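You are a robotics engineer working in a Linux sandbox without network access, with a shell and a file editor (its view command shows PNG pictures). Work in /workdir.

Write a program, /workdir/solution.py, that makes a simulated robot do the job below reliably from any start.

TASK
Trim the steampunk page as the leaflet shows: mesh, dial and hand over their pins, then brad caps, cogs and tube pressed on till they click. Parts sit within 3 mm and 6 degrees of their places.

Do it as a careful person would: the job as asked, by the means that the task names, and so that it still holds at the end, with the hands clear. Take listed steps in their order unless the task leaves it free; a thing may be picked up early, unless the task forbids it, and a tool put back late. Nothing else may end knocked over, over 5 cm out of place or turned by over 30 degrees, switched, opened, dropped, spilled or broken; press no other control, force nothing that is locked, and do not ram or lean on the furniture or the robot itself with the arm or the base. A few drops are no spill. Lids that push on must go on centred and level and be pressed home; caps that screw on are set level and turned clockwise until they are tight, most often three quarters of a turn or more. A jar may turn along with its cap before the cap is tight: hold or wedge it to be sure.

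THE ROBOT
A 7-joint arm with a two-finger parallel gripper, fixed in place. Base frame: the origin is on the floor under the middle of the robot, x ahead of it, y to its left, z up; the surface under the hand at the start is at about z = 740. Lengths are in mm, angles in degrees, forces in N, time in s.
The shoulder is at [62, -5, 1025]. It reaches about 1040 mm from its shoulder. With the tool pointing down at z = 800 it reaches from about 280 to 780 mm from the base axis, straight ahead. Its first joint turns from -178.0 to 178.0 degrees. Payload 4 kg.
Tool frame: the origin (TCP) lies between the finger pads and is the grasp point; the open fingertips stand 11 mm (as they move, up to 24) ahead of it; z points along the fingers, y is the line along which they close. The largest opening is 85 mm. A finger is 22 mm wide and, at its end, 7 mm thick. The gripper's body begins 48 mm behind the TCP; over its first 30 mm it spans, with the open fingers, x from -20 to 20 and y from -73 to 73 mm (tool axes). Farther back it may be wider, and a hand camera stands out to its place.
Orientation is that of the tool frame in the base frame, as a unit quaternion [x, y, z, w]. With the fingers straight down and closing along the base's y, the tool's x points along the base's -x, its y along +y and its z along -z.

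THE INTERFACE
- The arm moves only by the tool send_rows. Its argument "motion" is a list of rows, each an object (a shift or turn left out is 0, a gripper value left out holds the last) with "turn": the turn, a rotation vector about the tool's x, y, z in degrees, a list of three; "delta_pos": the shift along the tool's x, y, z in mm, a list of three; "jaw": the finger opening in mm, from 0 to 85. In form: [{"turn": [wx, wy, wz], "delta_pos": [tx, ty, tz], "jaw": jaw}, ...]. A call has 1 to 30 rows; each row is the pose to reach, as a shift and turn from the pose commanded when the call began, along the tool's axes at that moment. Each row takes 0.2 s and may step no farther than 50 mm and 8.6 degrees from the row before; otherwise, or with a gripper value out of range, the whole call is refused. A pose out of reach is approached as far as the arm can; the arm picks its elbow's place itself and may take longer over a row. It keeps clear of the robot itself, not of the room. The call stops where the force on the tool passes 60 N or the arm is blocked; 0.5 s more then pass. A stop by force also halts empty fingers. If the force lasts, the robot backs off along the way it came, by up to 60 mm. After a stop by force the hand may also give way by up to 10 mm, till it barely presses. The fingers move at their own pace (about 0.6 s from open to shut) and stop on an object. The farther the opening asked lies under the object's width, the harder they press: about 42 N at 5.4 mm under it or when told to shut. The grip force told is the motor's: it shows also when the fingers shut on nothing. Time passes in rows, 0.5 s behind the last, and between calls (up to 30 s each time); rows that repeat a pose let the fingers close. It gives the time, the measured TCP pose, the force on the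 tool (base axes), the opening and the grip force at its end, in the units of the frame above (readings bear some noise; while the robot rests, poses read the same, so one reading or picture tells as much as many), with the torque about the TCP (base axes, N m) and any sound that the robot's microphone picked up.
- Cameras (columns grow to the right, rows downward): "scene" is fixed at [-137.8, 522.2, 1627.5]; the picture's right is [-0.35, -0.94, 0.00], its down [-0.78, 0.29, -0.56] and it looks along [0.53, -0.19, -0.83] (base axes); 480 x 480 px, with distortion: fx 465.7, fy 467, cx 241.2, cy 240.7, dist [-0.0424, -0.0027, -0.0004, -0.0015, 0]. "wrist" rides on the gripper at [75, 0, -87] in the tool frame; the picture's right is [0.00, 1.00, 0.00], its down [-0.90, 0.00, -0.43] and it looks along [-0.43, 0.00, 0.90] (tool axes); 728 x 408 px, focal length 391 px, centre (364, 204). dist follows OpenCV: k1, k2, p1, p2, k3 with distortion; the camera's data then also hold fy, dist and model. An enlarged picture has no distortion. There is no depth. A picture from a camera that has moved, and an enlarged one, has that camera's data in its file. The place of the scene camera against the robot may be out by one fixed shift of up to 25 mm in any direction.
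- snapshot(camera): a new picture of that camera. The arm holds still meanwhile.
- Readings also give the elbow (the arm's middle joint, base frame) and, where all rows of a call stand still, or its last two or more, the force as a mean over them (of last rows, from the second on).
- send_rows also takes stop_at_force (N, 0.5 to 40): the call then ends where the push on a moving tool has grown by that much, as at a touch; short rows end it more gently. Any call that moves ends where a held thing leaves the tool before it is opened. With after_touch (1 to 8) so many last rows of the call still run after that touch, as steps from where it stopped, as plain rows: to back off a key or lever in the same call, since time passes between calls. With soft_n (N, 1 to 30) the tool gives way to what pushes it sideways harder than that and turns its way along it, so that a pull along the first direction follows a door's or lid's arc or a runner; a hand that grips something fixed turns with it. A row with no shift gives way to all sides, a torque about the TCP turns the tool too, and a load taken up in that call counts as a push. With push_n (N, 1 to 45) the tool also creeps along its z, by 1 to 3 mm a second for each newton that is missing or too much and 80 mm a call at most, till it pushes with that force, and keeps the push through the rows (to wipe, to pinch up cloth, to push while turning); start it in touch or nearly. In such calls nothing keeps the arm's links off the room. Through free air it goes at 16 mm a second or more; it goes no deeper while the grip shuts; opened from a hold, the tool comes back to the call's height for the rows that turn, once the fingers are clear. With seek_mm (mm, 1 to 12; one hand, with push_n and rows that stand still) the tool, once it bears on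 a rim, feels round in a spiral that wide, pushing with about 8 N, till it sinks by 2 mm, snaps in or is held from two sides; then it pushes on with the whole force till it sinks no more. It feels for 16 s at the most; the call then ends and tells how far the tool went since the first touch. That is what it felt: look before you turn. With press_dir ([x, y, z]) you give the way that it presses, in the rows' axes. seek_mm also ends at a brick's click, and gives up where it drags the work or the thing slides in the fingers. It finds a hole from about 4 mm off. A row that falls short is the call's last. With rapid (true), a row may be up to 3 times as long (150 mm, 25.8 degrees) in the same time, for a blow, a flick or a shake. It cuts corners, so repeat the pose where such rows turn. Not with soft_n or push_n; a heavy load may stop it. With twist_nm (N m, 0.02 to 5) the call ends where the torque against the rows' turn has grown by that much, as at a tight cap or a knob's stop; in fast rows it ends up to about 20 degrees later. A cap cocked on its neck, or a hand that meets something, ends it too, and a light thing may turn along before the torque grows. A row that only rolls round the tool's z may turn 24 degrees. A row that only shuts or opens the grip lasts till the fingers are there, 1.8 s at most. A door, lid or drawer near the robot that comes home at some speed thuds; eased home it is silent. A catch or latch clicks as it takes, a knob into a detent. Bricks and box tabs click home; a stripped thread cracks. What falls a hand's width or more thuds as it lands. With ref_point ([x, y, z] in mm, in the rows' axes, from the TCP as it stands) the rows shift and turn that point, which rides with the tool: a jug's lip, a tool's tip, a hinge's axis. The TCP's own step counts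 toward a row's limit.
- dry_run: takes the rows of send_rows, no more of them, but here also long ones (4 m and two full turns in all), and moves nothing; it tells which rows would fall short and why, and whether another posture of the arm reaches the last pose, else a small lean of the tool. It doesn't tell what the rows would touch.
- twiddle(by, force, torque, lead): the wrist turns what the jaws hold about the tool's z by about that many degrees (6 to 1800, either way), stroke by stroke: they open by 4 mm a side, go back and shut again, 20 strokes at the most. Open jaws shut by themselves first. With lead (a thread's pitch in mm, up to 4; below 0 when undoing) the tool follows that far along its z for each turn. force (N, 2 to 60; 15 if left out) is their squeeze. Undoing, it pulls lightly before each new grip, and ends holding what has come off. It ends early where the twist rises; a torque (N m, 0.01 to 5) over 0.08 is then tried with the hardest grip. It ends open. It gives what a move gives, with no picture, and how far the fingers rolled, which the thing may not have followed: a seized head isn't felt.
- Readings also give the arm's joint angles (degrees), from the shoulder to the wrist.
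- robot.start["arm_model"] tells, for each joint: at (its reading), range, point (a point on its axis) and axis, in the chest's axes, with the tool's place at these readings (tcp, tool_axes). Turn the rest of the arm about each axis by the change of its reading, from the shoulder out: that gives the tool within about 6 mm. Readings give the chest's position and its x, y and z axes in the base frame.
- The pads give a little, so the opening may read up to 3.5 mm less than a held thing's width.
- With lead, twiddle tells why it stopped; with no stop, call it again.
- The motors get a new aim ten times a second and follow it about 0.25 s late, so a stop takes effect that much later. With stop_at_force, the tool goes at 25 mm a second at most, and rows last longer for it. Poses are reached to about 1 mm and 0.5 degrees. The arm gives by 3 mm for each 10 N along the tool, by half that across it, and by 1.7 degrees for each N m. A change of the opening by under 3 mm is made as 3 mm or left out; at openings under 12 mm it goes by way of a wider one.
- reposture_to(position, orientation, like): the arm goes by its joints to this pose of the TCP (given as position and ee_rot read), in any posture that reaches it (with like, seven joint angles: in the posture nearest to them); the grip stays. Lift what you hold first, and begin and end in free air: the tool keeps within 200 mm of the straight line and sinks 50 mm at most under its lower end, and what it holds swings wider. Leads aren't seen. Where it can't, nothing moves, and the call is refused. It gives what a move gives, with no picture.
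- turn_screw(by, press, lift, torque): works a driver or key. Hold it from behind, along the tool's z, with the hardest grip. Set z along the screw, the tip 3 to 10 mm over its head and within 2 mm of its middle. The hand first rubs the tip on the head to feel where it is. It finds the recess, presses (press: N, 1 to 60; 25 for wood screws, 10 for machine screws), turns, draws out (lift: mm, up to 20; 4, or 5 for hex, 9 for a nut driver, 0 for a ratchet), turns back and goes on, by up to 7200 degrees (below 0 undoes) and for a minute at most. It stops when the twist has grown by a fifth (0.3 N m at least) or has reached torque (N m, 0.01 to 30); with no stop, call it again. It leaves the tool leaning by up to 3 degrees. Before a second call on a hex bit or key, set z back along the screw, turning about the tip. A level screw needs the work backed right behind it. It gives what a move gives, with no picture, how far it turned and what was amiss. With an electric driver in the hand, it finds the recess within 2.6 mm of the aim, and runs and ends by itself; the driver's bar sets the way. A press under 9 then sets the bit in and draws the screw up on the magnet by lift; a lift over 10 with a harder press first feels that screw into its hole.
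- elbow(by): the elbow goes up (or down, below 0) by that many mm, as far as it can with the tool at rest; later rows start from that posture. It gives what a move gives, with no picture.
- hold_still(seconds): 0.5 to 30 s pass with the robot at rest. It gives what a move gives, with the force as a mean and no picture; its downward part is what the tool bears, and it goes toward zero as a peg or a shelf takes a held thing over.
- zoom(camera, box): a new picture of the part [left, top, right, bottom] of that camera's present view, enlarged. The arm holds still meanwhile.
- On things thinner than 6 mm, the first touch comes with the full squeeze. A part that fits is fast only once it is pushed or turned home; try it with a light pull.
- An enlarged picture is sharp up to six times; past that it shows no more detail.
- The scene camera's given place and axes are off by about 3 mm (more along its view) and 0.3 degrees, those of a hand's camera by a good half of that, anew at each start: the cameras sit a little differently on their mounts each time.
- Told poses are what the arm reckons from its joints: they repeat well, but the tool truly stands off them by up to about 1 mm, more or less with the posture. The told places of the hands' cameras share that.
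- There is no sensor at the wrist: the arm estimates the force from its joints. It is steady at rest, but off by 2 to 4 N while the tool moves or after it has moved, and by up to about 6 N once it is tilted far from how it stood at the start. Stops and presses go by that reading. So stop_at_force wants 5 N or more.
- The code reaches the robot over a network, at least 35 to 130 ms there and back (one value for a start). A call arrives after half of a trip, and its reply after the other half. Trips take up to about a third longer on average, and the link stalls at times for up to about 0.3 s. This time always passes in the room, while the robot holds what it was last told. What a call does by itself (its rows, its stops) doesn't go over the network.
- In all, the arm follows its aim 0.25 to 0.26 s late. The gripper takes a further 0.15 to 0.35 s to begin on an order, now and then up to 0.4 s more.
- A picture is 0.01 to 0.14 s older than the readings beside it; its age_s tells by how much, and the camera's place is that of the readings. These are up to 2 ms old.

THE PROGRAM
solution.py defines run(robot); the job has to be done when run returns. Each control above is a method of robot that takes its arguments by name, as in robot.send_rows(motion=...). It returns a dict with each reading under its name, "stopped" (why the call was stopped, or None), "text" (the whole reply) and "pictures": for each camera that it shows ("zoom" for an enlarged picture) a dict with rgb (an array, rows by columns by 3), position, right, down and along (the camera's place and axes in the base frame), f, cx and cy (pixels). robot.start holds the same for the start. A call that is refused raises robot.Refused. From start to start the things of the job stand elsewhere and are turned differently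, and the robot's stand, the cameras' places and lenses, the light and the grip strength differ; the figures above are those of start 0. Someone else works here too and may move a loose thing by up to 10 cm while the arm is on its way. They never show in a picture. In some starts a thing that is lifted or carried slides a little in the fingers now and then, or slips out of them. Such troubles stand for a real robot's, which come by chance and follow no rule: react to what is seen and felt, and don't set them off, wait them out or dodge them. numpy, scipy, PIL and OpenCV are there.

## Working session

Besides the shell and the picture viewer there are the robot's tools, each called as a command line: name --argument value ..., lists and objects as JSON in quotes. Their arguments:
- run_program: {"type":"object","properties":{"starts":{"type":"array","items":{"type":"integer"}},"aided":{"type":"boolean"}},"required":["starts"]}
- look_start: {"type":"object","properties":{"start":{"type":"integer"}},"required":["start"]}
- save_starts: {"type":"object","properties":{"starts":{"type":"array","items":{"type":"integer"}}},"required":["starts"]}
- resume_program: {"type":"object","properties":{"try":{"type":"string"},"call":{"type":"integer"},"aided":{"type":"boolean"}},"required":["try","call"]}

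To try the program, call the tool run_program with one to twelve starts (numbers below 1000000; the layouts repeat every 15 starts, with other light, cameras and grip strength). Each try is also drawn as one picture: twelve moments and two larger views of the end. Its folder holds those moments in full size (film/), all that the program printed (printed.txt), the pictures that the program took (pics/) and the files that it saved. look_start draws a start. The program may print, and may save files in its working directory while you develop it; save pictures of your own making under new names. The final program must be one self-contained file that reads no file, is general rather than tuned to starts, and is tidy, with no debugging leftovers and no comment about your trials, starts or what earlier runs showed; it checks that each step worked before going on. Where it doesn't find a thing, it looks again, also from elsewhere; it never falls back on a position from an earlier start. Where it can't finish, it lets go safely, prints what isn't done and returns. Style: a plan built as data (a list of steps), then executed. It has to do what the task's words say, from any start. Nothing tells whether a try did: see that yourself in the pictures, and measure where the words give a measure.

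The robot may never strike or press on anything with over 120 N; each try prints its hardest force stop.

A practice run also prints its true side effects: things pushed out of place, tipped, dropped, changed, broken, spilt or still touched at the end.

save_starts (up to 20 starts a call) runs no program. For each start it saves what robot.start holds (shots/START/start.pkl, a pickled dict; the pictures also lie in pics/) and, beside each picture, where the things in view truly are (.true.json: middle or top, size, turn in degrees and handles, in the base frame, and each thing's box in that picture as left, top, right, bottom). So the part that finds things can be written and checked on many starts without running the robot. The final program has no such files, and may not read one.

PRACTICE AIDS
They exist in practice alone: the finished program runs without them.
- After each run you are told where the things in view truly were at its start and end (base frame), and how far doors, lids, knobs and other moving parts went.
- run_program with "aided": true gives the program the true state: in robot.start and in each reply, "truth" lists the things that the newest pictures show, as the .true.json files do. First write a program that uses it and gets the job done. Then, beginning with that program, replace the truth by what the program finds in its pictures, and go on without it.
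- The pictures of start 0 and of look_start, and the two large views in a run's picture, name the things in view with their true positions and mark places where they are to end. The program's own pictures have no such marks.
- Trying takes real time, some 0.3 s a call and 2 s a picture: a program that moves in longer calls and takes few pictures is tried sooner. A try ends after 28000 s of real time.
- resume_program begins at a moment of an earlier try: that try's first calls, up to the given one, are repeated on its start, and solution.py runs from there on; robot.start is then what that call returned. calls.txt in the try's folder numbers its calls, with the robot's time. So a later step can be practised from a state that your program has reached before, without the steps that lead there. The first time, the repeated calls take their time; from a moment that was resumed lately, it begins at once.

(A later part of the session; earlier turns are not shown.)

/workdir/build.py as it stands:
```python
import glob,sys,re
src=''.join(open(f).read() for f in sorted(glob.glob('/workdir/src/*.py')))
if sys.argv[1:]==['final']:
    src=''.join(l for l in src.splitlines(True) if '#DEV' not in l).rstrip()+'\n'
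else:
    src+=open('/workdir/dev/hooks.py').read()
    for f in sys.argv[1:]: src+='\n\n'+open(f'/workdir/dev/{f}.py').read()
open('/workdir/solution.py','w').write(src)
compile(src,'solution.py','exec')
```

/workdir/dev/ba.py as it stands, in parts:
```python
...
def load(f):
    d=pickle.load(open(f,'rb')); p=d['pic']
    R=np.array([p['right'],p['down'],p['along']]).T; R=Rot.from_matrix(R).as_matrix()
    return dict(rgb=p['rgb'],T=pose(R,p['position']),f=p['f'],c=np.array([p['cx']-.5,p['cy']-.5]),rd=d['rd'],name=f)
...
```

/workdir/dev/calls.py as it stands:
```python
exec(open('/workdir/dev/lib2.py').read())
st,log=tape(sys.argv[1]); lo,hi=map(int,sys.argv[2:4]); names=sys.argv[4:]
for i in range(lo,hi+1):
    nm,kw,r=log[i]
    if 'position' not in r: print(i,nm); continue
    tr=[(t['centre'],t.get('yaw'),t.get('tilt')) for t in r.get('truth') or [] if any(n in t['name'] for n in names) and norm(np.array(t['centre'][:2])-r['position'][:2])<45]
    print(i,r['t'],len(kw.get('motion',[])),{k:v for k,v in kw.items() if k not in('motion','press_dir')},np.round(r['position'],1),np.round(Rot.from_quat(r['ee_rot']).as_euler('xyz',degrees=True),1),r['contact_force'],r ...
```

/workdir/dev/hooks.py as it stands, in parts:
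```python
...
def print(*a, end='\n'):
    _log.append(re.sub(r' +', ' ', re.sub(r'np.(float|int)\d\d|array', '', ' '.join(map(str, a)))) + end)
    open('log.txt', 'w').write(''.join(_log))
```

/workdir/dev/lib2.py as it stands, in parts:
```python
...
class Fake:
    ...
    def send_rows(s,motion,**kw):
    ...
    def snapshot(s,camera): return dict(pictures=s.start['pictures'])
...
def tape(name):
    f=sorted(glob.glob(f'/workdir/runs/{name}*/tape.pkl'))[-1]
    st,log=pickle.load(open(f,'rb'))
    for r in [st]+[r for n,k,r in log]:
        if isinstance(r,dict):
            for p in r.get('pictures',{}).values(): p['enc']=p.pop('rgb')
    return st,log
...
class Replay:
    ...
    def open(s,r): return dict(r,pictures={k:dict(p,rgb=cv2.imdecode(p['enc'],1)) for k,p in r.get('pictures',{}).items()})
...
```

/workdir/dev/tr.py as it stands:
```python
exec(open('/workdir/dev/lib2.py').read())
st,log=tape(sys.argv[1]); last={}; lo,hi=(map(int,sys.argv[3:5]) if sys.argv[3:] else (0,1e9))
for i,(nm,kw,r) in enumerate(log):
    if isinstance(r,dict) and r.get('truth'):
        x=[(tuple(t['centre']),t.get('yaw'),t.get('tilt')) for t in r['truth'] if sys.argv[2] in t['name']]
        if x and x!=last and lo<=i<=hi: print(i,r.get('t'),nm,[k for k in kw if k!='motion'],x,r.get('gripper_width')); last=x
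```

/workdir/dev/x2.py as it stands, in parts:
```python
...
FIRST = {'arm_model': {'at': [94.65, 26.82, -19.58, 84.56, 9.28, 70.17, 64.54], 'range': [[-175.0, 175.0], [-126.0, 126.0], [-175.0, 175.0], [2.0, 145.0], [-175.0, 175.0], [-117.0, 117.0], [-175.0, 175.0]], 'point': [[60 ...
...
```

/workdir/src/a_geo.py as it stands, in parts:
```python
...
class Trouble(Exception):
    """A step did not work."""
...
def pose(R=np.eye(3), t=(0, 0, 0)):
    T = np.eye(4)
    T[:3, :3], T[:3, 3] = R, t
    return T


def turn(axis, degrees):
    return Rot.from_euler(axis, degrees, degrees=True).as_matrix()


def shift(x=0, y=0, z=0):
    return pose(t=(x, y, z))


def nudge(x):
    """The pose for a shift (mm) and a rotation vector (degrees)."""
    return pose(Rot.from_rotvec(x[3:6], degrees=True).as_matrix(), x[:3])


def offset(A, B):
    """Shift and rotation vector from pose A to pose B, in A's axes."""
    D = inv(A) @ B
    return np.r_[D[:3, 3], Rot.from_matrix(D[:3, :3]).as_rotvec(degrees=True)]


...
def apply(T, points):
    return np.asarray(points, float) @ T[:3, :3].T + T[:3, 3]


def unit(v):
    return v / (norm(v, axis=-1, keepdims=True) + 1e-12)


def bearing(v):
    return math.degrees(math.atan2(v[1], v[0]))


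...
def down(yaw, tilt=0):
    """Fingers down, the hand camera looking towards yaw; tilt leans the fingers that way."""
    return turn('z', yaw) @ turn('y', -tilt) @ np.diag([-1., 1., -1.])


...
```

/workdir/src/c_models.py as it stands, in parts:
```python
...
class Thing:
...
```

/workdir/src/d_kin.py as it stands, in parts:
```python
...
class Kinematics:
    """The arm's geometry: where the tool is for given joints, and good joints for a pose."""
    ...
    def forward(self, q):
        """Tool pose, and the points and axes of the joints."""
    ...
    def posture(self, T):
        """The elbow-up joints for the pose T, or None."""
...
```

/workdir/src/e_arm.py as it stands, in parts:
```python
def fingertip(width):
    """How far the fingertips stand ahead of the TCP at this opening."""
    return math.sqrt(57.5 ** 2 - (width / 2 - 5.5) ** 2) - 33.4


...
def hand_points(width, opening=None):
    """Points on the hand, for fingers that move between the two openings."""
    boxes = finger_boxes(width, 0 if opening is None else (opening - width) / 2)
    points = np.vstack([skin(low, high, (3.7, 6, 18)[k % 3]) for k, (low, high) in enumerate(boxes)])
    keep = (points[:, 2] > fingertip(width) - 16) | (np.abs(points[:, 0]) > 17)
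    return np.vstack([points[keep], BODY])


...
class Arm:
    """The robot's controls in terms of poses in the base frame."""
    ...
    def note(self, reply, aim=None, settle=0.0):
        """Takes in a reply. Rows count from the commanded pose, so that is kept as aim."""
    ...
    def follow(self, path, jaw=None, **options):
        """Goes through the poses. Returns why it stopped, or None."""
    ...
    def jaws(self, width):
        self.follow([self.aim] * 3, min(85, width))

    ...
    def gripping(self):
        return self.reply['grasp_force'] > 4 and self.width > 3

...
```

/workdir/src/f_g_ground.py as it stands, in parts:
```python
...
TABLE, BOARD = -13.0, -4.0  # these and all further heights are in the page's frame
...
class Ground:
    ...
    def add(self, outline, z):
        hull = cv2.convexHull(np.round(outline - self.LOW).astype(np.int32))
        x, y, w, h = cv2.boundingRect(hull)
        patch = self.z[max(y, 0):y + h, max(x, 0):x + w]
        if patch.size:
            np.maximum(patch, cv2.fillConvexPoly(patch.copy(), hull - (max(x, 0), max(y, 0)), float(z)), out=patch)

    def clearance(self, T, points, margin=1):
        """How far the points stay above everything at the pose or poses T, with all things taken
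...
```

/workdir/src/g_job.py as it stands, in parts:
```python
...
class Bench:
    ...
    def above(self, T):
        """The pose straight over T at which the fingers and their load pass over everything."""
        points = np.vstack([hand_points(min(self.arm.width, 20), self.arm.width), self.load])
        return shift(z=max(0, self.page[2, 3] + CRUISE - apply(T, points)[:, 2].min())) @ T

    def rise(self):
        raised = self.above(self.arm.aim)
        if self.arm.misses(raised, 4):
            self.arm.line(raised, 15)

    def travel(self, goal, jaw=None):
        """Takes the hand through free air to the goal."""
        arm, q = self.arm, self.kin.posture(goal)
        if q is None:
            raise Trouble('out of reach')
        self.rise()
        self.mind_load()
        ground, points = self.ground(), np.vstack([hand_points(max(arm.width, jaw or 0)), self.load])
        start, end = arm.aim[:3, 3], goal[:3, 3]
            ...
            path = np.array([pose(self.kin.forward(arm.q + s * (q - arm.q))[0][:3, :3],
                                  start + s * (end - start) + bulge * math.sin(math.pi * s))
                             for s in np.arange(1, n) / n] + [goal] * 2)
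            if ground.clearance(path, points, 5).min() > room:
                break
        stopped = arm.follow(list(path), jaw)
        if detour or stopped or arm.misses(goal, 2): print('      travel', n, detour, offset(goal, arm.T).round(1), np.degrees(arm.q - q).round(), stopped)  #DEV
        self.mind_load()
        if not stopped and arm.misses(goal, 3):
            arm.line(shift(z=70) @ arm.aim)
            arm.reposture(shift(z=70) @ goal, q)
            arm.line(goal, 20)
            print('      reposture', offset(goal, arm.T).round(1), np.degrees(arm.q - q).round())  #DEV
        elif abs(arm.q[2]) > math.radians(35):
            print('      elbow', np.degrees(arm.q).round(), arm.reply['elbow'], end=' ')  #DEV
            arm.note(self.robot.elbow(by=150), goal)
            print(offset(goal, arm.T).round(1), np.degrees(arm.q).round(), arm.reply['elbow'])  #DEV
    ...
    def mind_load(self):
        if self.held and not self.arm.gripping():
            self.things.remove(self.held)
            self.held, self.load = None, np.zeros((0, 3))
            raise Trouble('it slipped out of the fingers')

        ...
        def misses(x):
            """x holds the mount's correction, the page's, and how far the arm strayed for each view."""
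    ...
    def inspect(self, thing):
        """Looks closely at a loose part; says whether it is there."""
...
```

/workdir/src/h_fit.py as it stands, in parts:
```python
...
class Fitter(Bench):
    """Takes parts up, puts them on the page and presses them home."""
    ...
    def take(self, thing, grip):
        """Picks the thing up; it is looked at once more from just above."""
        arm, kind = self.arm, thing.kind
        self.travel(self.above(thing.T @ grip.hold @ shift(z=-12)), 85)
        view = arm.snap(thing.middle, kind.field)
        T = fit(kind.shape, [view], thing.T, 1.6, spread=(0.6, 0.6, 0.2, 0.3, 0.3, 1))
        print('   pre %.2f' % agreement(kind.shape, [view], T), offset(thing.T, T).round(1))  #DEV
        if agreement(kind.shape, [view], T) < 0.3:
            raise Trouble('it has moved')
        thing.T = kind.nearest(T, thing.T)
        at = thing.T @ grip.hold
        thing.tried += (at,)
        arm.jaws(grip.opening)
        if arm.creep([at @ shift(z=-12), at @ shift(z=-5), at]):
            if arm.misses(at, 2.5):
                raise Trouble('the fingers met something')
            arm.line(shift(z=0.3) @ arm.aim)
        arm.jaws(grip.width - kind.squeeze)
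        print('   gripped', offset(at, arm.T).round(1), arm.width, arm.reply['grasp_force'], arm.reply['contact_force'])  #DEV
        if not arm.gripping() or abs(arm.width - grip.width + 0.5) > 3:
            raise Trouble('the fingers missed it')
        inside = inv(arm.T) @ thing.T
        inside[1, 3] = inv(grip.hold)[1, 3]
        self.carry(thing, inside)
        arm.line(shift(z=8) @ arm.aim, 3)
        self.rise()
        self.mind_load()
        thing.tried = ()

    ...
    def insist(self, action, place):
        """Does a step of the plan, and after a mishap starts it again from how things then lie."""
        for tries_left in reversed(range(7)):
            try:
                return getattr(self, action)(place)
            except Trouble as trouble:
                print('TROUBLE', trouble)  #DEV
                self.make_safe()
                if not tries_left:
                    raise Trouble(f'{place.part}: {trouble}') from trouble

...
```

```bash
cd /workdir && cat runs/025_*/log.txt | cut -c1-170
```

```text
wanted [ 92.33 24.86 3.38 126.39 19.67 21.38 -153.21]
 ! stopped in row 17: the arm was blocked (arm near the robot's [1.3, -0.1, 2.4]
first [ 95. 24. 10. 128. 1. 23. -51.] [ 16. 30. -2. -5. -4. -83.] stopped in row 17: the arm was blocked (arm near the robot's body); th
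again [ 96. 25. 9. 127. 14. 20. -147.] [ 0. -0. 0. 0. -0. -0.] 
back [ 71. 25. -19. 131. 18. 27. 29.] [ 35. 68. -4. -0. -19. -179.] 
 ! stopped in row 16: the arm was blocked (arm near the robot's [-2.0, -1.2, -1.1]
first [ 95. 24. 10. 129. -0. 24. -41.] [ 17. 35. -3. -5. -5. -91.] stopped in row 16: the arm was blocked (arm near the robot's body); th
elbow [ 95. 24. 10. 129. -0. 24. -41.] [ 17. 35. -3. -5. -5. -91.] 
elbow [ 97. 25. 9. 127. 14. 20. -148.] [ 0. -0. 0. 0. 0. 0.] 
back [ 70. 25. -20. 130. 19. 27. 28.] [ 36. 68. -5. -0. -19. -179.] 
 ! stopped in row 15: the arm was blocked (arm near the robot's [0.7, 0.6, -0.3]
first [ 96. 24. 10. 128. -0. 24. -38.] [ 18. 35. -3. -5. -5. -94.] stopped in row 15: the arm was blocked (arm near the robot's body); th
reposture the arm cannot get there
back [ 70. 25. -20. 131. 19. 27. 28.] [ 35. 68. -4. -0. -18. -178.] 
 row [ 72. 25. -18. 130. 18. 27. 24.] [ 34. 65. -5. -1. -17. -173.] 
 row [ 73. 24. -16. 130. 16. 26. 19.] [ 33. 63. -4. -2. -16. -166.] 
 row [ 77. 24. -12. 130. 13. 26. 15.] [ 31. 61. -4. -3. -15. -160.] 
 row [ 78. 24. -10. 130. 12. 26. 11.] [ 30. 58. -3. -3. -14. -154.] 
 row [ 80. 24. -7. 130. 11. 26. 5.] [ 29. 55. -4. -4. -13. -147.] 
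 row [ 82. 24. -5. 130. 9. 25. -0.] [ 27. 53. -3. -4. -12. -141.] 
 row [ 84. 24. -3. 130. 8. 25. -5.] [ 26. 51. -3. -5. -11. -135.] 
 row [ 86. 24. -1. 130. 7. 25. -10.] [ 25. 49. -3. -5. -10. -128.] 
 row [ 87. 24. 1. 129. 5. 25. -15.] [ 24. 46. -3. -5. -9. -122.] 
 row [ 89. 24. 3. 129. 4. 24. -21.] [ 22. 44. -3. -5. -8. -115.] 
 row [ 91. 24. 5. 129. 3. 25. -26.] [ 21. 41. -3. -5. -7. -109.] 
 row [ 93. 24. 7. 129. 1. 24. -31.] [ 20. 39. -2. -5. -6. -103.] 
 row [ 95. 24. 10. 129. 0. 24. -36.] [ 19. 37. -2. -5. -5. -96.] 
 row [ 96. 24. 11. 128. -2. 24. -41.] [ 17. 34. -2. -5. -5. -90.] 
 ! stopped in row 1: the arm was blocked (arm near the robot's [0.0, 0.5, 2.0]
 row [ 96. 24. 11. 128. -2. 24. -41.] [ 17. 34. -2. -5. -5. -90.] stopped in row 1: the arm was blocked (arm near the robot's body); the
```

```bash
cd /workdir && python - <<'EOF'
s=open('src/g_job.py').read()
a=s.index("    def travel(self, goal, jaw=None):")
b=s.index("        if not stopped and arm.misses(goal, 3):")
s=s[:a]+'''    def route(self, goal, q, width):
        """Poses through free air to the goal; the tool turns the way that leads to the joints q."""
        arm, ground, points = self.arm, self.ground(), np.vstack([hand_points(width), self.load])
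        start, end = arm.aim[:3, 3], goal[:3, 3]

        def attitude(s):
            return self.kin.forward(arm.q + s * (q - arm.q))[0][:3, :3]

        turns = Rot.from_matrix([attitude(s) for s in np.linspace(0, 1, 13)])
        sweep = np.degrees((turns[:-1].inv() * turns[1:]).magnitude()).max() * 12
        room = min(10, ground.clearance(np.array([arm.T, goal]), points, 5).min() - 1)
        for detour in (0, 20, 40, 80, 140):
            bulge = detour * unit(apply(self.page, (0, -60, 200)) - (start + end) / 2)
            n = math.ceil(max(1, sweep / 6.5, (norm(end - start) + 3.2 * detour) / 42))
            path = [pose(attitude(s), start + s * (end - start) + bulge * math.sin(math.pi * s)) for s in np.arange(1, n) / n]
            if ground.clearance(np.array(path + [goal]), points, 5).min() > room:
                break
        return path + [goal] * 2

    def travel(self, goal, jaw=None):
        """Takes the hand through free air to the goal."""
        arm, q = self.arm, self.kin.posture(goal)
        if q is None:
            raise Trouble('out of reach')
        self.rise()
        self.mind_load()
        for _ in range(4):
            stopped = arm.follow(self.route(goal, q, max(arm.width, jaw or 0)), jaw)
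            if stopped or arm.misses(goal, 2): print('      travel', offset(goal, arm.T).round(1), np.degrees(arm.q - q).round(), stopped)  #DEV
            self.mind_load()
            if "near the robot's body" not in str(stopped):  # after that halt the arm takes another posture
                break
'''+s[b:]
open('src/g_job.py','w').write(s)
s=open('src/h_fit.py').read()
s=s.replace("""        arm, kind = self.arm, thing.kind
        self.travel(self.above(thing.T @ grip.hold @ shift(z=-12)), 85)
""","""        arm, kind = self.arm, thing.kind
        thing.tried += (thing.T @ grip.hold,)
        self.travel(self.above(thing.T @ grip.hold @ shift(z=-12)), 85)
""").replace("        thing.tried += (at,)\n","")
s=s.replace("""            except Trouble as trouble:
                print('TROUBLE'""","""            except (Trouble, self.robot.Refused) as trouble:
                print('TROUBLE'""")
open('src/h_fit.py','w').write(s)
EOF
sed -n '/def travel/,/def mind_load/p' src/g_job.py
```

```text
    def travel(self, goal, jaw=None):
        """Takes the hand through free air to the goal."""
        arm, q = self.arm, self.kin.posture(goal)
        if q is None:
            raise Trouble('out of reach')
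        self.rise()
        self.mind_load()
        for _ in range(4):
            stopped = arm.follow(self.route(goal, q, max(arm.width, jaw or 0)), jaw)
            if stopped or arm.misses(goal, 2): print('      travel', offset(goal, arm.T).round(1), np.degrees(arm.q - q).round(), stopped)  #DEV
            self.mind_load()
            if "near the robot's body" not in str(stopped):  # after that halt the arm takes another posture
                break
        if not stopped and arm.misses(goal, 3):
            arm.line(shift(z=70) @ arm.aim)
            arm.reposture(shift(z=70) @ goal, q)
            arm.line(goal, 20)
            print('      reposture', offset(goal, arm.T).round(1), np.degrees(arm.q - q).round())  #DEV
        elif abs(arm.q[2]) > math.radians(35):
            print('      elbow', np.degrees(arm.q).round(), arm.reply['elbow'], end=' ')  #DEV
            arm.note(self.robot.elbow(by=150), goal)
            print(offset(goal, arm.T).round(1), np.degrees(arm.q).round(), arm.reply['elbow'])  #DEV
        self.mind_load()
        if arm.misses(goal, 3):
            raise Trouble('the hand did not get there')

    def mind_load(self):
```

```bash
cd /workdir && cat dev/main.py; cat > dev/x3.py <<'EOF'
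_put_on, _follow, _dropped = Fitter.put_on, Arm.follow, set()
def put_on(self, place, grip):
    rng = np.random.default_rng(int(abs(self.page[0, 3] * 1000)) + len(_log))
    if place not in _dropped:
        _dropped.add(place); self.arm.drop = rng.uniform(0.05, 0.9)
    return _put_on(self, place, grip)
def follow(self, path, jaw=None, **o):
    if getattr(self, 'drop', None) and len(path) > 3 and norm(path[-1][:2, 3] - self.aim[:2, 3]) > 15:
        path = path[:30]; k = max(0, int(self.drop * (len(path) - 2)) - 2); self.drop = None
        rows = [dict(delta_pos=x[:3].tolist(), turn=x[3:].tolist()) for x in (offset(self.aim, T) for T in path)]
        for r in rows[k:]: r['jaw'] = self.width + 4
        print('DROP row', k, 'of', len(rows))
        return self.note(self.robot.send_rows(motion=rows), path[-1])
    return _follow(self, path, jaw, **o)
Fitter.put_on, Arm.follow = put_on, follow
EOF
python build.py main x3
```

```text
_run = run
def run(robot):
    robot = Tape(robot)
    try:
        _run(robot)
    except Exception:
        traceback.print_exc(); print(traceback.format_exc())
    robot.save()
```

run_program --starts '[57,45,55,52]' --aided true

```text
start 57: the program ran to its end; ended at 1222 s after 701 calls; force stops 0; side effects: none; picture: runs/026_start57/film.png
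truly, at the start (base frame, mm): stiffened mesh patch middle [272.0, 541.0, 758.0], turned -45.0 degrees; pocket watch dial middle [644.0, 283.0, 753.0], turned 113.0 degrees; red watch hand middle [435.0, 508.0, 749.0], turned 24.0 degrees; silver brad cap middle [384.0, 237.0, 755.0], turned -25.0 degrees; silver brad cap middle [344.0, 201.0, 755.0], turned 133.0 degrees; silver brad cap middle [446.0, 100.0, 755.0], turned -31.0 degrees; large page cog middle [111.0, 378.0, 752.0], turned -46.0 degrees; middle page cog middle [146.0, 563.0, 756.0], turned 122.0 degrees; small page cog middle [91.0, 459.0, 756.0], turned 34.0 degrees; teal glitter tube middle [179.0, 676.0, 752.0], turned -27.0 degrees
truly, at the end (base frame, mm): stiffened mesh patch middle [333.0, 438.0, 754.0], turned 135.0 degrees; pocket watch dial middle [421.0, 400.0, 757.0], turned -45.0 degrees; red watch hand middle [423.0, 391.0, 765.0], turned -19.0 degrees; silver brad cap middle [358.0, 464.0, 761.0], turned 179.0 degrees; silver brad cap middle [415.0, 394.0, 775.0], turned 87.0 degrees; silver brad cap middle [307.0, 413.0, 761.0], turned 17.0 degrees; large page cog middle [329.0, 294.0, 762.0], turned -166.0 degrees; middle page cog middle [329.0, 341.0, 762.0], turned -46.0 degrees; small page cog middle [363.0, 335.0, 762.0], turned -45.0 degrees; teal glitter tube middle [248.0, 349.0, 764.0], turned 135.0 degrees; mesh-printed board page middle [343.0, 378.0, 763.0], turned -45.0 degrees; page project board middle [343.0, 378.0, 748.0], turned -45.0 degrees; page leaflet middle [641.0, 545.0, 873.0], turned -44.0 degrees

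start 45: the program ran to its end; ended at 1259 s after 716 calls; force stops 0; side effects: none; picture: runs/026_start45/film.png
truly, at the start (base frame, mm): stiffened mesh patch middle [308.0, 576.0, 758.0], turned -45.0 degrees; pocket watch dial middle [688.0, 269.0, 750.0], turned -66.0 degrees; red watch hand middle [594.0, 278.0, 753.0], turned 61.0 degrees; silver brad cap middle [289.0, 280.0, 746.0], turned -18.0 degrees; silver brad cap middle [377.0, 234.0, 755.0], turned -11.0 degrees; silver brad cap middle [544.0, 173.0, 755.0], turned -108.0 degrees; large page cog middle [237.0, 491.0, 756.0], turned 62.0 degrees; middle page cog middle [182.0, 639.0, 756.0], turned 32.0 degrees; small page cog middle [153.0, 475.0, 756.0], turned 42.0 degrees; teal glitter tube middle [269.0, 714.0, 756.0], turned 140.0 degrees
truly, at the end (base frame, mm): stiffened mesh patch middle [368.0, 474.0, 754.0], turned -45.0 degrees; pocket watch dial middle [456.0, 434.0, 757.0], turned -44.0 degrees; red watch hand middle [459.0, 427.0, 765.0], turned -16.0 degrees; silver brad cap middle [394.0, 499.0, 761.0], turned 53.0 degrees; silver brad cap middle [451.0, 429.0, 775.0], turned -118.0 degrees; silver brad cap middle [343.0, 448.0, 761.0], turned 103.0 degrees; large page cog middle [364.0, 329.0, 762.0], turned -45.0 degrees; middle page cog middle [365.0, 376.0, 762.0], turned -45.0 degrees; small page cog middle [399.0, 370.0, 762.0], turned -5.0 degrees; teal glitter tube middle [284.0, 384.0, 764.0], turned -45.0 degrees; mesh-printed board page middle [379.0, 414.0, 763.0], turned -45.0 degrees; page project board middle [378.0, 414.0, 748.0], turned -45.0 degrees; page leaflet middle [621.0, 597.0, 873.0], turned -53.0 degrees

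start 55: the program ran to its end; ended at 248 s after 118 calls; force stops 0; side effects: none; picture: runs/026_start55/film.png
truly, at the start (base frame, mm): stiffened mesh patch middle [525.0, 340.0, 758.0], turned -90.0 degrees; pocket watch dial middle [609.0, -12.0, 752.0], turned -14.0 degrees; red watch hand middle [575.0, -110.0, 753.0], turned -114.0 degrees; silver brad cap middle [334.0, -57.0, 755.0], turned -107.0 degrees; silver brad cap middle [435.0, 30.0, 755.0], turned -115.0 degrees; silver brad cap middle [395.0, 29.0, 755.0], turned -4.0 degrees; large page cog middle [431.0, 460.0, 756.0], turned 2.0 degrees; middle page cog middle [359.0, 477.0, 756.0], turned -54.0 degrees; small page cog middle [362.0, 389.0, 756.0], turned -179.0 degrees; teal glitter tube middle [561.0, 462.0, 756.0], turned -19.0 degrees; mesh-printed board page middle [460.0, 175.0, 763.0], turned -90.0 degrees; page project board middle [460.0, 175.0, 748.0], turned -90.0 degrees; page leaflet middle [804.0, 188.0, 873.0], turned -84.0 degrees
truly, at the end (base frame, mm): stiffened mesh patch middle [506.0, 273.0, 758.0], turned 163.0 degrees; pocket watch dial middle [609.0, -12.0, 752.0], turned -14.0 degrees; red watch hand middle [575.0, -110.0, 753.0], turned -114.0 degrees; silver brad cap middle [334.0, -57.0, 755.0], turned -107.0 degrees; silver brad cap middle [435.0, 30.0, 755.0], turned -115.0 degrees; silver brad cap middle [395.0, 29.0, 755.0], turned -4.0 degrees; large page cog middle [431.0, 460.0, 756.0], turned 2.0 degrees; middle page cog middle [359.0, 477.0, 756.0], turned -54.0 degrees; small page cog middle [362.0, 389.0, 756.0], turned -179.0 degrees; teal glitter tube middle [560.0, 461.0, 756.0], turned -19.0 degrees; mesh-printed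 board page middle [460.0, 175.0, 763.0], turned -90.0 degrees; page project board middle [460.0, 175.0, 748.0], turned -90.0 degrees; page leaflet middle [804.0, 188.0, 873.0], turned -84.0 degrees

start 52: the program ran to its end; ended at 369 s after 161 calls; force stops 0; side effects: none; picture: runs/026_start52/film.png
truly, at the start (base frame, mm): stiffened mesh patch middle [237.0, 576.0, 758.0], turned -45.0 degrees; pocket watch dial middle [612.0, 268.0, 751.0], turned -128.0 degrees; red watch hand middle [570.0, 355.0, 753.0], turned 101.0 degrees; silver brad cap middle [387.0, 164.0, 755.0], turned -107.0 degrees; silver brad cap middle [403.0, 212.0, 755.0], turned 11.0 degrees; silver brad cap middle [354.0, 273.0, 755.0], turned 137.0 degrees; large page cog middle [60.0, 448.0, 755.0], turned 162.0 degrees; middle page cog middle [31.0, 563.0, 756.0], turned 9.0 degrees; small page cog middle [143.0, 601.0, 756.0], turned -9.0 degrees; teal glitter tube middle [138.0, 705.0, 747.0], turned -126.0 degrees; mesh-printed board page middle [308.0, 414.0, 763.0], turned -45.0 degrees; page project board middle [308.0, 414.0, 748.0], turned -45.0 degrees; page leaflet middle [497.0, 673.0, 873.0], turned -51.0 degrees
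truly, at the end (base frame, mm): stiffened mesh patch middle [179.0, 514.0, 750.0], turned -49.0 degrees; pocket watch dial middle [612.0, 268.0, 751.0], turned -128.0 degrees; red watch hand middle [570.0, 355.0, 753.0], turned 101.0 degrees; silver brad cap middle [387.0, 164.0, 755.0], turned -107.0 degrees; silver brad cap middle [403.0, 212.0, 755.0], turned 11.0 degrees; silver brad cap middle [354.0, 273.0, 755.0], turned 137.0 degrees; large page cog middle [60.0, 448.0, 755.0], turned 162.0 degrees; middle page cog middle [31.0, 563.0, 756.0], turned 9.0 degrees; small page cog middle [143.0, 601.0, 756.0], turned -9.0 degrees; teal glitter tube middle [138.0, 705.0, 747.0], turned -126.0 degrees; mesh-printed board page middle [308.0, 414.0, 763.0], turned -45.0 degrees; page project board middle [308.0, 414.0, 748.0], turned -45.0 degrees; page leaflet middle [497.0, 673.0, 873.0], turned -51.0 degrees
```

```bash
cd /workdir && for s in 57 45 55 52; do echo "--- $s"; grep "TROUBLE\|Stopped\|Not done\|trimmed\|hunch\|shove\|==\|REFUSED\|blocked" runs/026_start$s/log.txt | grep -v "slipped out" | cut -c1-130; done
```

```text
--- 57
== attach mesh 34.9 3
== attach dial 155.7 31
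== attach hand 266.8 45
== point hand 359.6 57
== attach cap 363.2 57
== attach mesh 468.3 64
== attach cap 474.9 66
== attach cap 578.1 73
== attach large cog 676.7 79
 ! stopped in row 8: the arm was blocked (arm near the robot's [0.8, 0.3, -0.4]
 travel [ 26. 52.6 -2.8 -4.9 -11.3 -140.5] [ 4. -1. 8. 3. -25. 4. 168.] stopped in row 8: the arm was blocked (arm near the robot'
 ! stopped in row 4: the arm was blocked (arm near the robot's [-0.2, 0.5, 0.4]
 travel [ 24.1 48.4 -2.9 -5.7 -9.3 -129.2] [ 3. -1. 7. 3. -22. 4. 153.] stopped in row 4: the arm was blocked (arm near the robot'
 ! stopped in row 2: the arm was blocked (arm near the robot's [0.2, 2.0, 0.6]
 travel [ 23.6 47.9 -2.7 -5.5 -8.9 -127.2] [ 4. -1. 8. 3. -23. 4. 151.] stopped in row 2: the arm was blocked (arm near the robot'
 ! stopped in row 7: the arm was blocked (arm near the robot's [-1.6, -0.1, 0.2]
 travel [ 17.7 36.6 -2.2 -5.9 -4.5 -97.1] [ 4. -1. 6. 2. -18. 3. 115.] stopped in row 7: the arm was blocked (arm near the robot's
TROUBLE the hand did not get there
== attach middle cog 800.4 91
== attach small cog 922.2 100
== attach tube 1040.0 105
== point hand 1153.6 113
== final 1184.2 114
The page is trimmed.
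--- 45
== attach mesh 32.5 3
 hunch mesh 0.25 [-102. 50. 5.]
== attach dial 151.8 37
== attach hand 251.7 51
TROUBLE the fingers missed it
== point hand 395.6 69
== attach cap 399.2 69
== attach mesh 499.3 75
== attach cap 505.9 76
== attach cap 623.4 84
== attach large cog 721.5 89
== attach middle cog 839.0 96
== attach small cog 956.2 106
== attach tube 1077.8 111
== point hand 1194.1 119
== final 1217.8 120
The page is trimmed.
--- 55
== attach mesh 31.2 3
TROUBLE the fingers missed it
TROUBLE the fingers missed it
TROUBLE the fingers missed it
TROUBLE the fingers missed it
TROUBLE the fingers missed it
TROUBLE the fingers missed it
Stopped: mesh: the fingers missed it
== final 243.6 55
Not done: mesh, dial, hand, cap, mesh, cap, cap, large cog, middle cog, small cog, tube
--- 52
== attach mesh 32.2 3
 shove 4.46 0.0 [[-115.0, 114.0, -3.0], [-122.0, 89.0, -3.0]]
 shoved [-0.1 -0.4 0.1 0.2 -0.1 0.2] [-1.6, 1.9, -0.7]
 shove 3.41 0.0 [[-123.0, 93.0, -3.0], [-136.0, 70.0, -3.0]]
 shoved [ 0.3 0. 0.4 -0.2 0.1 0.1] [-2.1, 2.4, -0.2]
 shove 2.39 0.0 [[-123.0, 74.0, -3.0], [-136.0, 52.0, -3.0]]
 shoved [-0.2 -0.1 -0.2 0.2 -0. 0.2] [0.5, 2.9, -0.4]
 shove 2.86 20.0 [[-125.0, 55.0, 1.0], [-138.0, 32.0, 1.0]]
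 shoved [-0.6 0.3 -0.5 -0.1 0.1 -0. ] [0.1, 2.0, 3.2]
TROUBLE there is no way to take it
 shove 1.77 0.0 [[-117.0, 46.0, -4.0], [-135.0, 27.0, -3.0]]
 shoved [ 0.2 -0.5 -0.3 0. 0.2 0.1] [0.0, 3.4, 0.9]
 shove 1.68 25.0 [[-118.0, -62.0, 2.0], [-143.0, -56.0, 2.0]]
 shoved [ 0.4 -0.1 -0.6 0. 0.1 -0.1] [-3.1, -1.7, 3.4]
TROUBLE the fingers missed it
TROUBLE the fingers missed it
TROUBLE the fingers missed it
TROUBLE the fingers missed it
TROUBLE the fingers missed it
Stopped: mesh: the fingers missed it
== final 365.5 81
Not done: mesh, dial, hand, cap, mesh, cap, cap, large cog, middle cog, small cog, tube
```

```bash
cd /workdir && grep -v "seen\|elbow" runs/026_start55/log.txt | head -40 | cut -c1-150; OMP_NUM_THREADS=1 python dev/tr.py 026_start55 'mesh patch' | head -14| cut -c1-120; echo; grep -v "seen\|elbow\|9.00 None" runs/026_start52/log.txt | head -70 | cut -c1-150; OMP_NUM_THREADS=1 python dev/tr.py 026_start52 'mesh patch' | head -30| cut -c1-120; cat dev/lib2.py
```

```text
calibrated [-1.59 0.38 1.67 0.05 0. -0.08] [460.09 175.57 752.89] [ -0.04 0.07 -90.06] 0.31 [2303, 2227, 1859, 1927, 2305]
== attach mesh 31.2 3
 travel [ 0.2 -2. -0.2 -0.2 -0.1 0.2] [ 6. -0. 9. 1. -3. 0. 3.] None
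 close mesh 0.83 [-165. 64.8 5.2] tilt 0
 grip cost 1.74 ((0.0), (0.0), (61), ([ 0. , 0. , -2.89]), (5.1), (-2.9))
 pre 0.80 [-0.5 0.4 -0.3 0.5 0. -0.1]
 gripped [-0.6 0.3 -0.1 -0. 0. -0.1] 49.9 18.6 [-0.2, -1.1, 0.9]
DROP row 16 of 30
TROUBLE it slipped out of the fingers
 close mesh 0.90 [-98.5 45.4 5.2] tilt 0
 grip cost 2.66 ((0.0), (0.0), (61), ([ 0. , 0. , -1.49]), (-1.5), (-1.5))
 pre 0.85 [-0.1 0.4 -0.1 0.1 -0.1 0.1]
 gripped [-1.3 -1.2 -4.7 0.1 -0.3 -0.1] 42.5 2.2 [-1.2, 0.5, 7.8]
TROUBLE the fingers missed it
 close mesh 0.86 [-97.9 45.6 4.5] tilt 0
 grip cost 3.08 ((0.0), (0.0), (61), ([ 0. , 0. , -0.79]), (-1.5), (-0.8))
 pre 0.84 [ 0.1 0.1 -0.1 -0.2 -0. -0. ]
 gripped [ 1.2 -0.6 -3.7 0. 0. -0. ] 46.4 1.4 [-2.0, 0.0, 6.8]
TROUBLE the fingers missed it
 close mesh 0.85 [-98.3 44.6 4.5] tilt 0
 grip cost 3.89 ((0.0), (0.0), (61), ([ 0. , 0. , -0.79]), (-1.6), (-0.8))
 pre 0.83 [ 0. -0. -0. -0.2 0.1 -0. ]
 gripped [ 0.9 -0.1 -4.4 -0.3 0.1 0.1] 41.7 1.1 [-2.3, 0.2, 6.4]
TROUBLE the fingers missed it
 close mesh 0.91 [-98.3 46.1 5.2] tilt 0
 grip cost 3.46 ((0.0), (0.0), (61), ([ 0. , 0. , -1.49]), (-1.6), (-1.5))
 pre 0.85 [ 0.1 0. -0.2 0.3 -0.1 0. ]
 gripped [-1.2 -0.9 -4. -0.1 -0.1 0.1] 45.6 0.7 [-1.0, -0.7, 7.1]
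TROUBLE the fingers missed it
 close mesh 0.86 [-98.1 46.3 4.5] tilt 0
 grip cost 4.66 ((0.0), (0.0), (61), ([ 0. , 0. , -0.79]), (-1.5), (-0.8))
 pre 0.85 [-0.2 -0.3 0. 0.2 -0. 0. ]
 gripped [-1.1 -0.3 -3.8 0.1 -0.3 0.1] 45.6 1.0 [-1.8, 0.0, 6.6]
TROUBLE the fingers missed it
 close mesh 0.86 [-97.9 46.2 4.5] tilt 0
 grip cost 4.69 ((0.0), (0.0), (61), ([ 0. , 0. , -0.79]), (-1.6), (-0.8))
 pre 0.84 [ 0.1 0.4 0.1 -0.1 -0.1 0. ]
 gripped [ 1. -0.1 -3.9 -0.1 -0. -0.2] 45.6 0.4 [-1.1, -1.0, 6.8]
TROUBLE the fingers missed it
Stopped: mesh: the fingers missed it
0 None snapshot ['camera'] [((525.0, 340.0, 758.0), -90.0, 0)] None
35 72.3 send_rows [] [((525.0, 341.0, 758.0), -90.0, 0)] 49.9
36 73.7 send_rows [] [((525.0, 340.0, 767.0), -90.0, 0)] 49.9
37 75.1 send_rows [] [((524.0, 341.0, 803.0), -90.0, 0)] 49.9
38 81.8 send_rows [] [((505.0, 274.0, 758.0), 163.0, 0)] 53.8
61 134.0 send_rows [] [((506.0, 273.0, 758.0), 163.0, 0)] 42.5
72 157.9 send_rows [] [((505.0, 274.0, 758.0), 163.0, 0)] 46.4
82 176.5 send_rows [] [((506.0, 274.0, 758.0), 163.0, 0)] 41.7
93 200.9 send_rows [] [((507.0, 274.0, 758.0), 163.0, 0)] 45.6
94 202.3 send_rows [] [((506.0, 273.0, 758.0), 162.0, 0)] 45.6
103 219.3 send_rows [] [((507.0, 273.0, 758.0), 162.0, 0)] 45.6
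104 220.8 send_rows [] [((506.0, 273.0, 758.0), 162.0, 0)] 45.2
113 242.2 send_rows [] [((506.0, 274.0, 758.0), 163.0, 0)] 45.6
114 243.6 send_rows [] [((506.0, 273.0, 758.0), 163.0, 0)] 45.2

calibrated [ 0.24 -1.79 0.09 -0.12 0.03 -0. ] [307.18 413.95 753.13] [ 0.05 -0.03 -45.01] 0.2 [2065, 2330, 1842, 1938, 2125]
== attach mesh 32.2 3
 close mesh 0.87 [-165. 64.8 5.2] tilt 0
 grip cost 1.74 ((0.0), (0.0), (61), ([ 0. , 0. , -2.89]), (5.1), (-2.9))
 pre 0.85 [ 0.1 0. -0.1 -0.2 0.1 -0.1]
 gripped [ 0.3 -0.4 -0.5 -0.3 -0.1 -0. ] 50.1 17.4 [-2.2, 0.3, -0.5]
DROP row 0 of 4
TROUBLE it slipped out of the fingers
 close mesh 0.79 [-130.4 56.2 1.7] tilt 11
 grip cost 5.00 None
 shove 4.46 0.0 [[-115.0, 114.0, -3.0], [-122.0, 89.0, -3.0]]
 shoved [-0.1 -0.4 0.1 0.2 -0.1 0.2] [-1.6, 1.9, -0.7]
 close mesh 0.78 [-129.1 33.9 1.5] tilt 11
 grip cost 5.00 None
 shove 3.41 0.0 [[-123.0, 93.0, -3.0], [-136.0, 70.0, -3.0]]
 shoved [ 0.3 0. 0.4 -0.2 0.1 0.1] [-2.1, 2.4, -0.2]
 close mesh 0.78 [-128.5 15. 1.2] tilt 11
 grip cost 5.00 None
 shove 2.39 0.0 [[-123.0, 74.0, -3.0], [-136.0, 52.0, -3.0]]
 shoved [-0.2 -0.1 -0.2 0.2 -0. 0.2] [0.5, 2.9, -0.4]
 close mesh 0.86 [-129.4 -3. -2.8] tilt 0
 grip cost 5.00 None
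 shove 2.86 20.0 [[-125.0, 55.0, 1.0], [-138.0, 32.0, 1.0]]
 shoved [-0.6 0.3 -0.5 -0.1 0.1 -0. ] [0.1, 2.0, 3.2]
TROUBLE there is no way to take it
 close mesh 0.75 [-136.7 -13.4 -3.4] tilt 0
 grip cost 5.00 None
 shove 1.77 0.0 [[-117.0, 46.0, -4.0], [-135.0, 27.0, -3.0]]
 shoved [ 0.2 -0.5 -0.3 0. 0.2 0.1] [0.0, 3.4, 0.9]
 close mesh 0.81 [-139.7 -28.1 -2.8] tilt 0
 grip cost 5.00 None
 shove 1.68 25.0 [[-118.0, -62.0, 2.0], [-143.0, -56.0, 2.0]]
 shoved [ 0.4 -0.1 -0.6 0. 0.1 -0.1] [-3.1, -1.7, 3.4]
 close mesh 0.83 [-159.7 -20. -2.8] tilt 0
 grip cost 2.65 ((0.0), (0.0), (61), ([ 0. , 0. , -1.49]), (-1.5), (-1.5))
 pre 0.79 [ 0. -0. -0.2 -0.3 0.1 0. ]
 gripped [ 1.3 -0.4 -4.3 0. 0.1 -0.1] 45.2 0.9 [-1.7, 0.6, 6.2]
TROUBLE the fingers missed it
 close mesh 0.85 [-159.8 -20.4 -2.8] tilt 0
 grip cost 2.65 ((0.0), (0.0), (61), ([ 0. , 0. , -1.49]), (-1.5), (-1.5))
 pre 0.80 [-0.1 0. -0.1 0.1 -0. 0. ]
 gripped [-1.1 0.7 -4.7 -0.1 -0.4 0. ] 44.5 0.9 [-0.3, 1.9, 6.9]
TROUBLE the fingers missed it
 close mesh 0.82 [-160.6 -20.5 -2.8] tilt 0
 grip cost 3.45 ((0.0), (0.0), (61), ([ 0. , 0. , -1.49]), (-1.5), (-1.5))
 pre 0.79 [ 0.2 -0.4 -0.2 -0.2 0. -0. ]
 gripped [ 1.1 0. -4.2 0.1 -0.1 0.1] 45.6 0.2 [-0.8, 1.4, 6.6]
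TROUBLE the fingers missed it
 close mesh 0.84 [-160.4 -20.1 -2.8] tilt 0
 grip cost 3.45 ((0.0), (0.0), (61), ([ 0. , 0. , -1.49]), (-1.5), (-1.5))
 pre 0.80 [ 0.1 0.1 -0.2 0.2 -0. 0.1]
 gripped [-1. 1.2 -4.6 0. -0.4 0.2] 45.6 0.6 [-1.0, 1.1, 8.1]
TROUBLE the fingers missed it
 close mesh 0.82 [-161.3 -20.4 -2.8] tilt 0
 grip cost 4.25 ((0.0), (0.0), (61), ([ 0. , 0. , -1.49]), (-1.5), (-1.5))
 pre 0.79 [-0. -0.2 -0.1 0.1 -0. 0. ]
 gripped [-1.2 1.1 -4.2 -0.3 -0.3 0.1] 45.6 1.4 [-1.7, 2.1, 6.6]
TROUBLE the fingers missed it
Stopped: mesh: the fingers missed it
== final 365.5 81
Not done: mesh, dial, hand, cap, mesh, cap, cap, large cog, middle cog, small cog, tube
0 None snapshot ['camera'] [((237.0, 576.0, 758.0), -45.0, 0)] None
36 71.8 send_rows [] [((237.0, 577.0, 758.0), -45.0, 0)] 50.1
37 73.1 send_rows [] [((237.0, 576.0, 766.0), -45.0, 0)] 50.1
38 74.5 send_rows [] [((237.0, 576.0, 802.0), -45.0, 0)] 50.1
39 75.9 send_rows [] [((255.0, 546.0, 755.0), -45.0, 11)] 54.0
58 120.5 send_rows ['stop_at_force'] [((240.0, 529.0, 755.0), -46.0, 11)] 0.0
67 145.7 send_rows ['stop_at_force'] [((227.0, 515.0, 755.0), -44.0, 11)] 0.0
76 170.6 send_rows ['stop_at_force'] [((214.0, 503.0, 752.0), -44.0, 3)] 0.0
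77 171.5 send_rows [] [((214.0, 503.0, 750.0), -44.0, 0)] 0.0
85 195.9 send_rows ['stop_at_force'] [((200.0, 501.0, 750.0), -43.0, 0)] 0.0
86 196.9 send_rows [] [((202.0, 501.0, 750.0), -43.0, 0)] 0.0
94 222.2 send_rows ['stop_at_force'] [((189.0, 493.0, 750.0), -46.0, 0)] 0.0
103 248.4 send_rows ['stop_at_force'] [((180.0, 512.0, 750.0), -49.0, 0)] 0.0
104 249.4 send_rows [] [((181.0, 513.0, 750.0), -49.0, 0)] 0.0
114 273.0 send_rows [] [((180.0, 513.0, 750.0), -49.0, 0)] 45.2
115 274.6 send_rows [] [((180.0, 512.0, 750.0), -49.0, 0)] 45.2
124 296.4 send_rows [] [((180.0, 513.0, 750.0), -48.0, 0)] 44.5
135 320.0 send_rows [] [((180.0, 513.0, 750.0), -49.0, 0)] 45.6
146 344.1 send_rows [] [((179.0, 514.0, 750.0), -49.0, 0)] 45.6
147 345.6 send_rows [] [((179.0, 513.0, 750.0), -49.0, 0)] 45.2
157 363.9 send_rows [] [((179.0, 515.0, 750.0), -49.0, 0)] 45.6
158 365.5 send_rows [] [((179.0, 514.0, 750.0), -49.0, 0)] 45.2
import glob,sys,os,json,pickle,time
exec(''.join(open(f).read() for f in sorted(glob.glob('/workdir/src/*.py'))))
np.set_printoptions(suppress=True,precision=2,linewidth=190)
_s=open('/workdir/dev/lib.py').read()
exec(_s[_s.index('def loadv'):])
def mkview(d):
    v=View.__new__(View); v.__dict__.update(d); v.blurs={}; return v
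def truth(s):
    d=json.load(open(f'/workdir/shots/{s}/pics/000_scene.true.json'))
    return d if isinstance(d,list) else d['things'] if 'things' in d else d[list(d)[0]]
def truepage(L):
    m=[t for t in L if 'patch' in t['name']][0]
    return pose(turn('z', m['yaw']), m['centre']) @ shift(165, -65, 753 - m['centre'][2])
class Fake:
    class Refused(Exception): pass
    def __init__(s,n):
        s.start=pickle.load(open(f'/workdir/shots/{n}/start.pkl','rb')); s.k=Kinematics(s.start); s.q=s.k.q0.copy(); s.T=s.k.tool.copy(); s.w=85; s.t=0
    def rep(s): return dict(stopped=None,text='',t=s.t,position=s.T[:3,3].copy(),ee_rot=Rot.from_matrix(s.T[:3,:3]).as_quat(),gripper_width=s.w,**{'joint angles':np.degrees(s.q)})
    def send_rows(s,motion,**kw):
        T0=s.T; prev=np.eye(4); assert len(motion)<=30
        for r in motion:
            N=nudge(np.r_[r['delta_pos'],r['turn']]); x=offset(prev,N); prev=N
            assert norm(x[:3])<=50 and norm(x[3:])<=8.6,x
            q=s.k.solve(T0@N,s.q,margin=0,tidy=.3); s.w=r.get('jaw',s.w); s.t+=.2
            if q is None: print('   SHORT'); break
            s.q,s.T=q,T0@N
        return s.rep()
    def reposture_to(s,position,orientation,like):
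        s.q=np.radians(like); s.T=pose(Rot.from_quat(orientation).as_matrix(),position); return s.rep()
    def snapshot(s,camera): return dict(pictures=s.start['pictures'])
    def zoom(s,camera,box): return dict(pictures=dict(zoom=s.start['pictures'][camera]))
def dataset():
    out={}
    for f in sorted(glob.glob('/workdir/runs/00[89]_start*/data.pkl')):
        d=pickle.load(open(f,'rb')); n=int(f.split('start')[1].split('/')[0])
        d['cal']=[mkview(v) for v in d['cal']]; d['survey']=[mkview(v) for v in d['survey']]
        d['close']=[(a,t,[mkview(v) for v in vs]) for a,t,vs in d['close']]
        out[n]=d
    return out
def ortho(v,page,x0,x1,y0,y1,res=1.,z=-4):
    X,Y=np.meshgrid(np.arange(x0,x1,res),np.arange(y1,y0,-res))
    uv=v.project(apply(page,np.stack([X,Y,X*0+z],-1)))
    return v.sample(uv,.5),v.shows(uv)
NAMES={'patch':'mesh','dial':'dial','watch hand':'hand','brad':'cap','large':'large cog','middle':'middle cog','small':'small cog','tube':'tube'}
def kname(n):
    for k,v in NAMES.items():
        if k in n: return v
def nearest_truth(a,t,vs):
    c=[x for x in t if kname(x['name'])==kname(a)]
    if not c: return None
    return min(c,key=lambda x:norm(vs[0].project(np.array(x['centre']))-vs[0].size/2))
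def tape(name):
    f=sorted(glob.glob(f'/workdir/runs/{name}*/tape.pkl'))[-1]
    st,log=pickle.load(open(f,'rb'))
    for r in [st]+[r for n,k,r in log]:
        if isinstance(r,dict):
            for p in r.get('pictures',{}).values(): p['enc']=p.pop('rgb')
    return st,log
def img(r):
    p=list(r['pictures'].values())[-1]; return cv2.imdecode(p['enc'],1)
def pic(r):
    p=list(r['pictures'].values())[-1]; return dict(p,rgb=img(r))
def extra(r): return [l for l in r['text'].splitlines() if not l.startswith(('t:','position','chest','elbow','joint','ee_rot','wrist_t','contact_f','gripper_w','grasp_f','mean force','picture'))]
class Replay:
    class Refused(Exception): pass
    class End(Exception): pass
    def __init__(s,name,until=10**9):
        st,s.log=tape(name); s.i=0; s.until=until; s.start=s.open(st)
    def open(s,r): return dict(r,pictures={k:dict(p,rgb=cv2.imdecode(p['enc'],1)) for k,p in r.get('pictures',{}).items()})
    def __getattr__(s,name):
        def call(**kw):
            if s.i>=min(s.until,len(s.log)): raise s.End()
            n,k,r=s.log[s.i]; s.i+=1
            assert n==name,(s.i,n,name)
            if isinstance(r,str): raise s.Refused(r)
            return s.open(r)
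        return call
```

```bash
cd /workdir && OMP_NUM_THREADS=1 python dev/calls.py 026_start52 109 115 'mesh patch' | cut -c1-220; cat > dev/mkres.py <<'EOF'
import pickle,sys,re
run=sys.argv[1]
st,log=pickle.load(open(f'/workdir/runs/{run}/tape.pkl','rb'))
first={k:st[k] for k in ('arm_model','chest axes','chest position','ee_rot','position')}
line=[l for l in open(f'/workdir/runs/{run}/log.txt') if l.startswith('calibrated')][0]
m,p,e=[[float(x) for x in g.split()] for g in re.findall(r'\[([^\]]*)\]',line)[:3]]
open('/workdir/dev/res.py','w').write(f'''FIRST = {first!r}
def resumed(robot):
    robot.start["pictures"] = robot.snapshot(camera="wrist")["pictures"]
    robot.start.setdefault('arm_model', FIRST['arm_model'])
    f = Fitter(robot); f.kin = f.arm.kin = Kinematics(FIRST)
    f.arm.mount, f.page = nudge(np.array({m})), pose(Rot.from_euler('xyz', {e}, degrees=True).as_matrix(), {p})
    return f
def true(robot, name):
    return [t for t in robot.last_truth if name in t['name']][0]
''')
EOF
python dev/mkres.py 026_start52; cat > dev/x4.py <<'EOF'
def run(robot):
    f = resumed(robot); arm = f.arm; kind = f.kinds['mesh']
    t = true(robot, 'patch'); thing = Thing(kind, pose(turn('z', t['yaw']), np.add(t['centre'], (0, 0, -1)))); f.things = [thing]
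    floor = f.page[2, 3] + BOARD
    def show(s): print('  ', s, 'tip %.1f' % (arm.T[2, 3] - fingertip(arm.width) - floor), 'aim %.1f' % (arm.aim[2, 3] - fingertip(arm.width) - floor), arm.width, arm.reply['grasp_force'], arm.reply['contact_force'], true(robot, 'patch')['centre'], true(robot, 'patch')['tilt'])
    for name, depth, stepwise, push in (('a', 0.3, False, 0), ('b', -0.5, False, 0), ('c', 0.3, True, 0), ('d', -0.5, True, 0), ('e', -2, True, 0), ('f', 0, False, 5), ('g', 0, False, 12), ('h', -5, True, 0)):
        print(name, depth, stepwise, push)
        f.inspect(thing)
        def at(w, d): return pose(down(bearing(thing.T[:3, 1])), (*thing.T[:2, 3], floor + fingertip(w) + d))
        f.travel(f.above(at(50, 10)), 57)
        arm.line(at(57, 6), 5)
        arm.line(at(57 if stepwise or push else 50, depth), 1); show('down')
        if stepwise:
            for w in (53, 49):
                arm.follow([at(max(w, 50), depth)] * 3, w); show('step')
        if push:
            arm.follow([arm.aim] * 6, push_n=push); show('push')
            arm.follow([arm.aim] * 6, 45.5, push_n=push); show('shut')
        else:
            arm.jaws(45.5); show('shut')
        low = arm.aim
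        arm.line(shift(z=15) @ low, 3); show('up')
        if arm.gripping():
            arm.line(at(50, 1), 3)
        arm.jaws(58); arm.line(shift(z=30) @ arm.aim, 10)
EOF
python build.py main res x4; sed -n 108,112p runs/026_start52/calls.txt
```

```text
109 zoom
110 265.9 25 {} [179.8 512.6 818.9] [-179.7    0.    41.6] [-1.0, 3.2, -0.1] 85.2  [([181.0, 513.0, 750.0], -49.0, 0)]
111 zoom
112 267.5 3 {} [179.9 512.6 818.9] [-179.7    0.    41.6] [-1.0, 3.2, 0.0] 61.2  [([181.0, 513.0, 750.0], -49.0, 0)]
113 271.4 17 {'stop_at_force': 7} [180.4 512.7 767.6] [179.9  -0.2  41.6] [-1.0, 2.7, 0.3] 61.2  [([181.0, 513.0, 750.0], -49.0, 0)]
114 273.0 3 {} [180.7 513.9 772.4] [180.   -0.4  41.6] [-1.7, 0.6, 6.2] 45.2  [([180.0, 513.0, 750.0], -49.0, 0)]
115 274.6 5 {} [180.9 512.5 815.2] [179.9  -0.3  41.7] [-2.5, 3.3, 0.4] 45.2  [([180.0, 512.0, 750.0], -49.0, 0)]
108 253.8 s zoom
109 255.4 s send_rows
110 255.5 s zoom
111 265.9 s send_rows
112 265.9 s zoom
```

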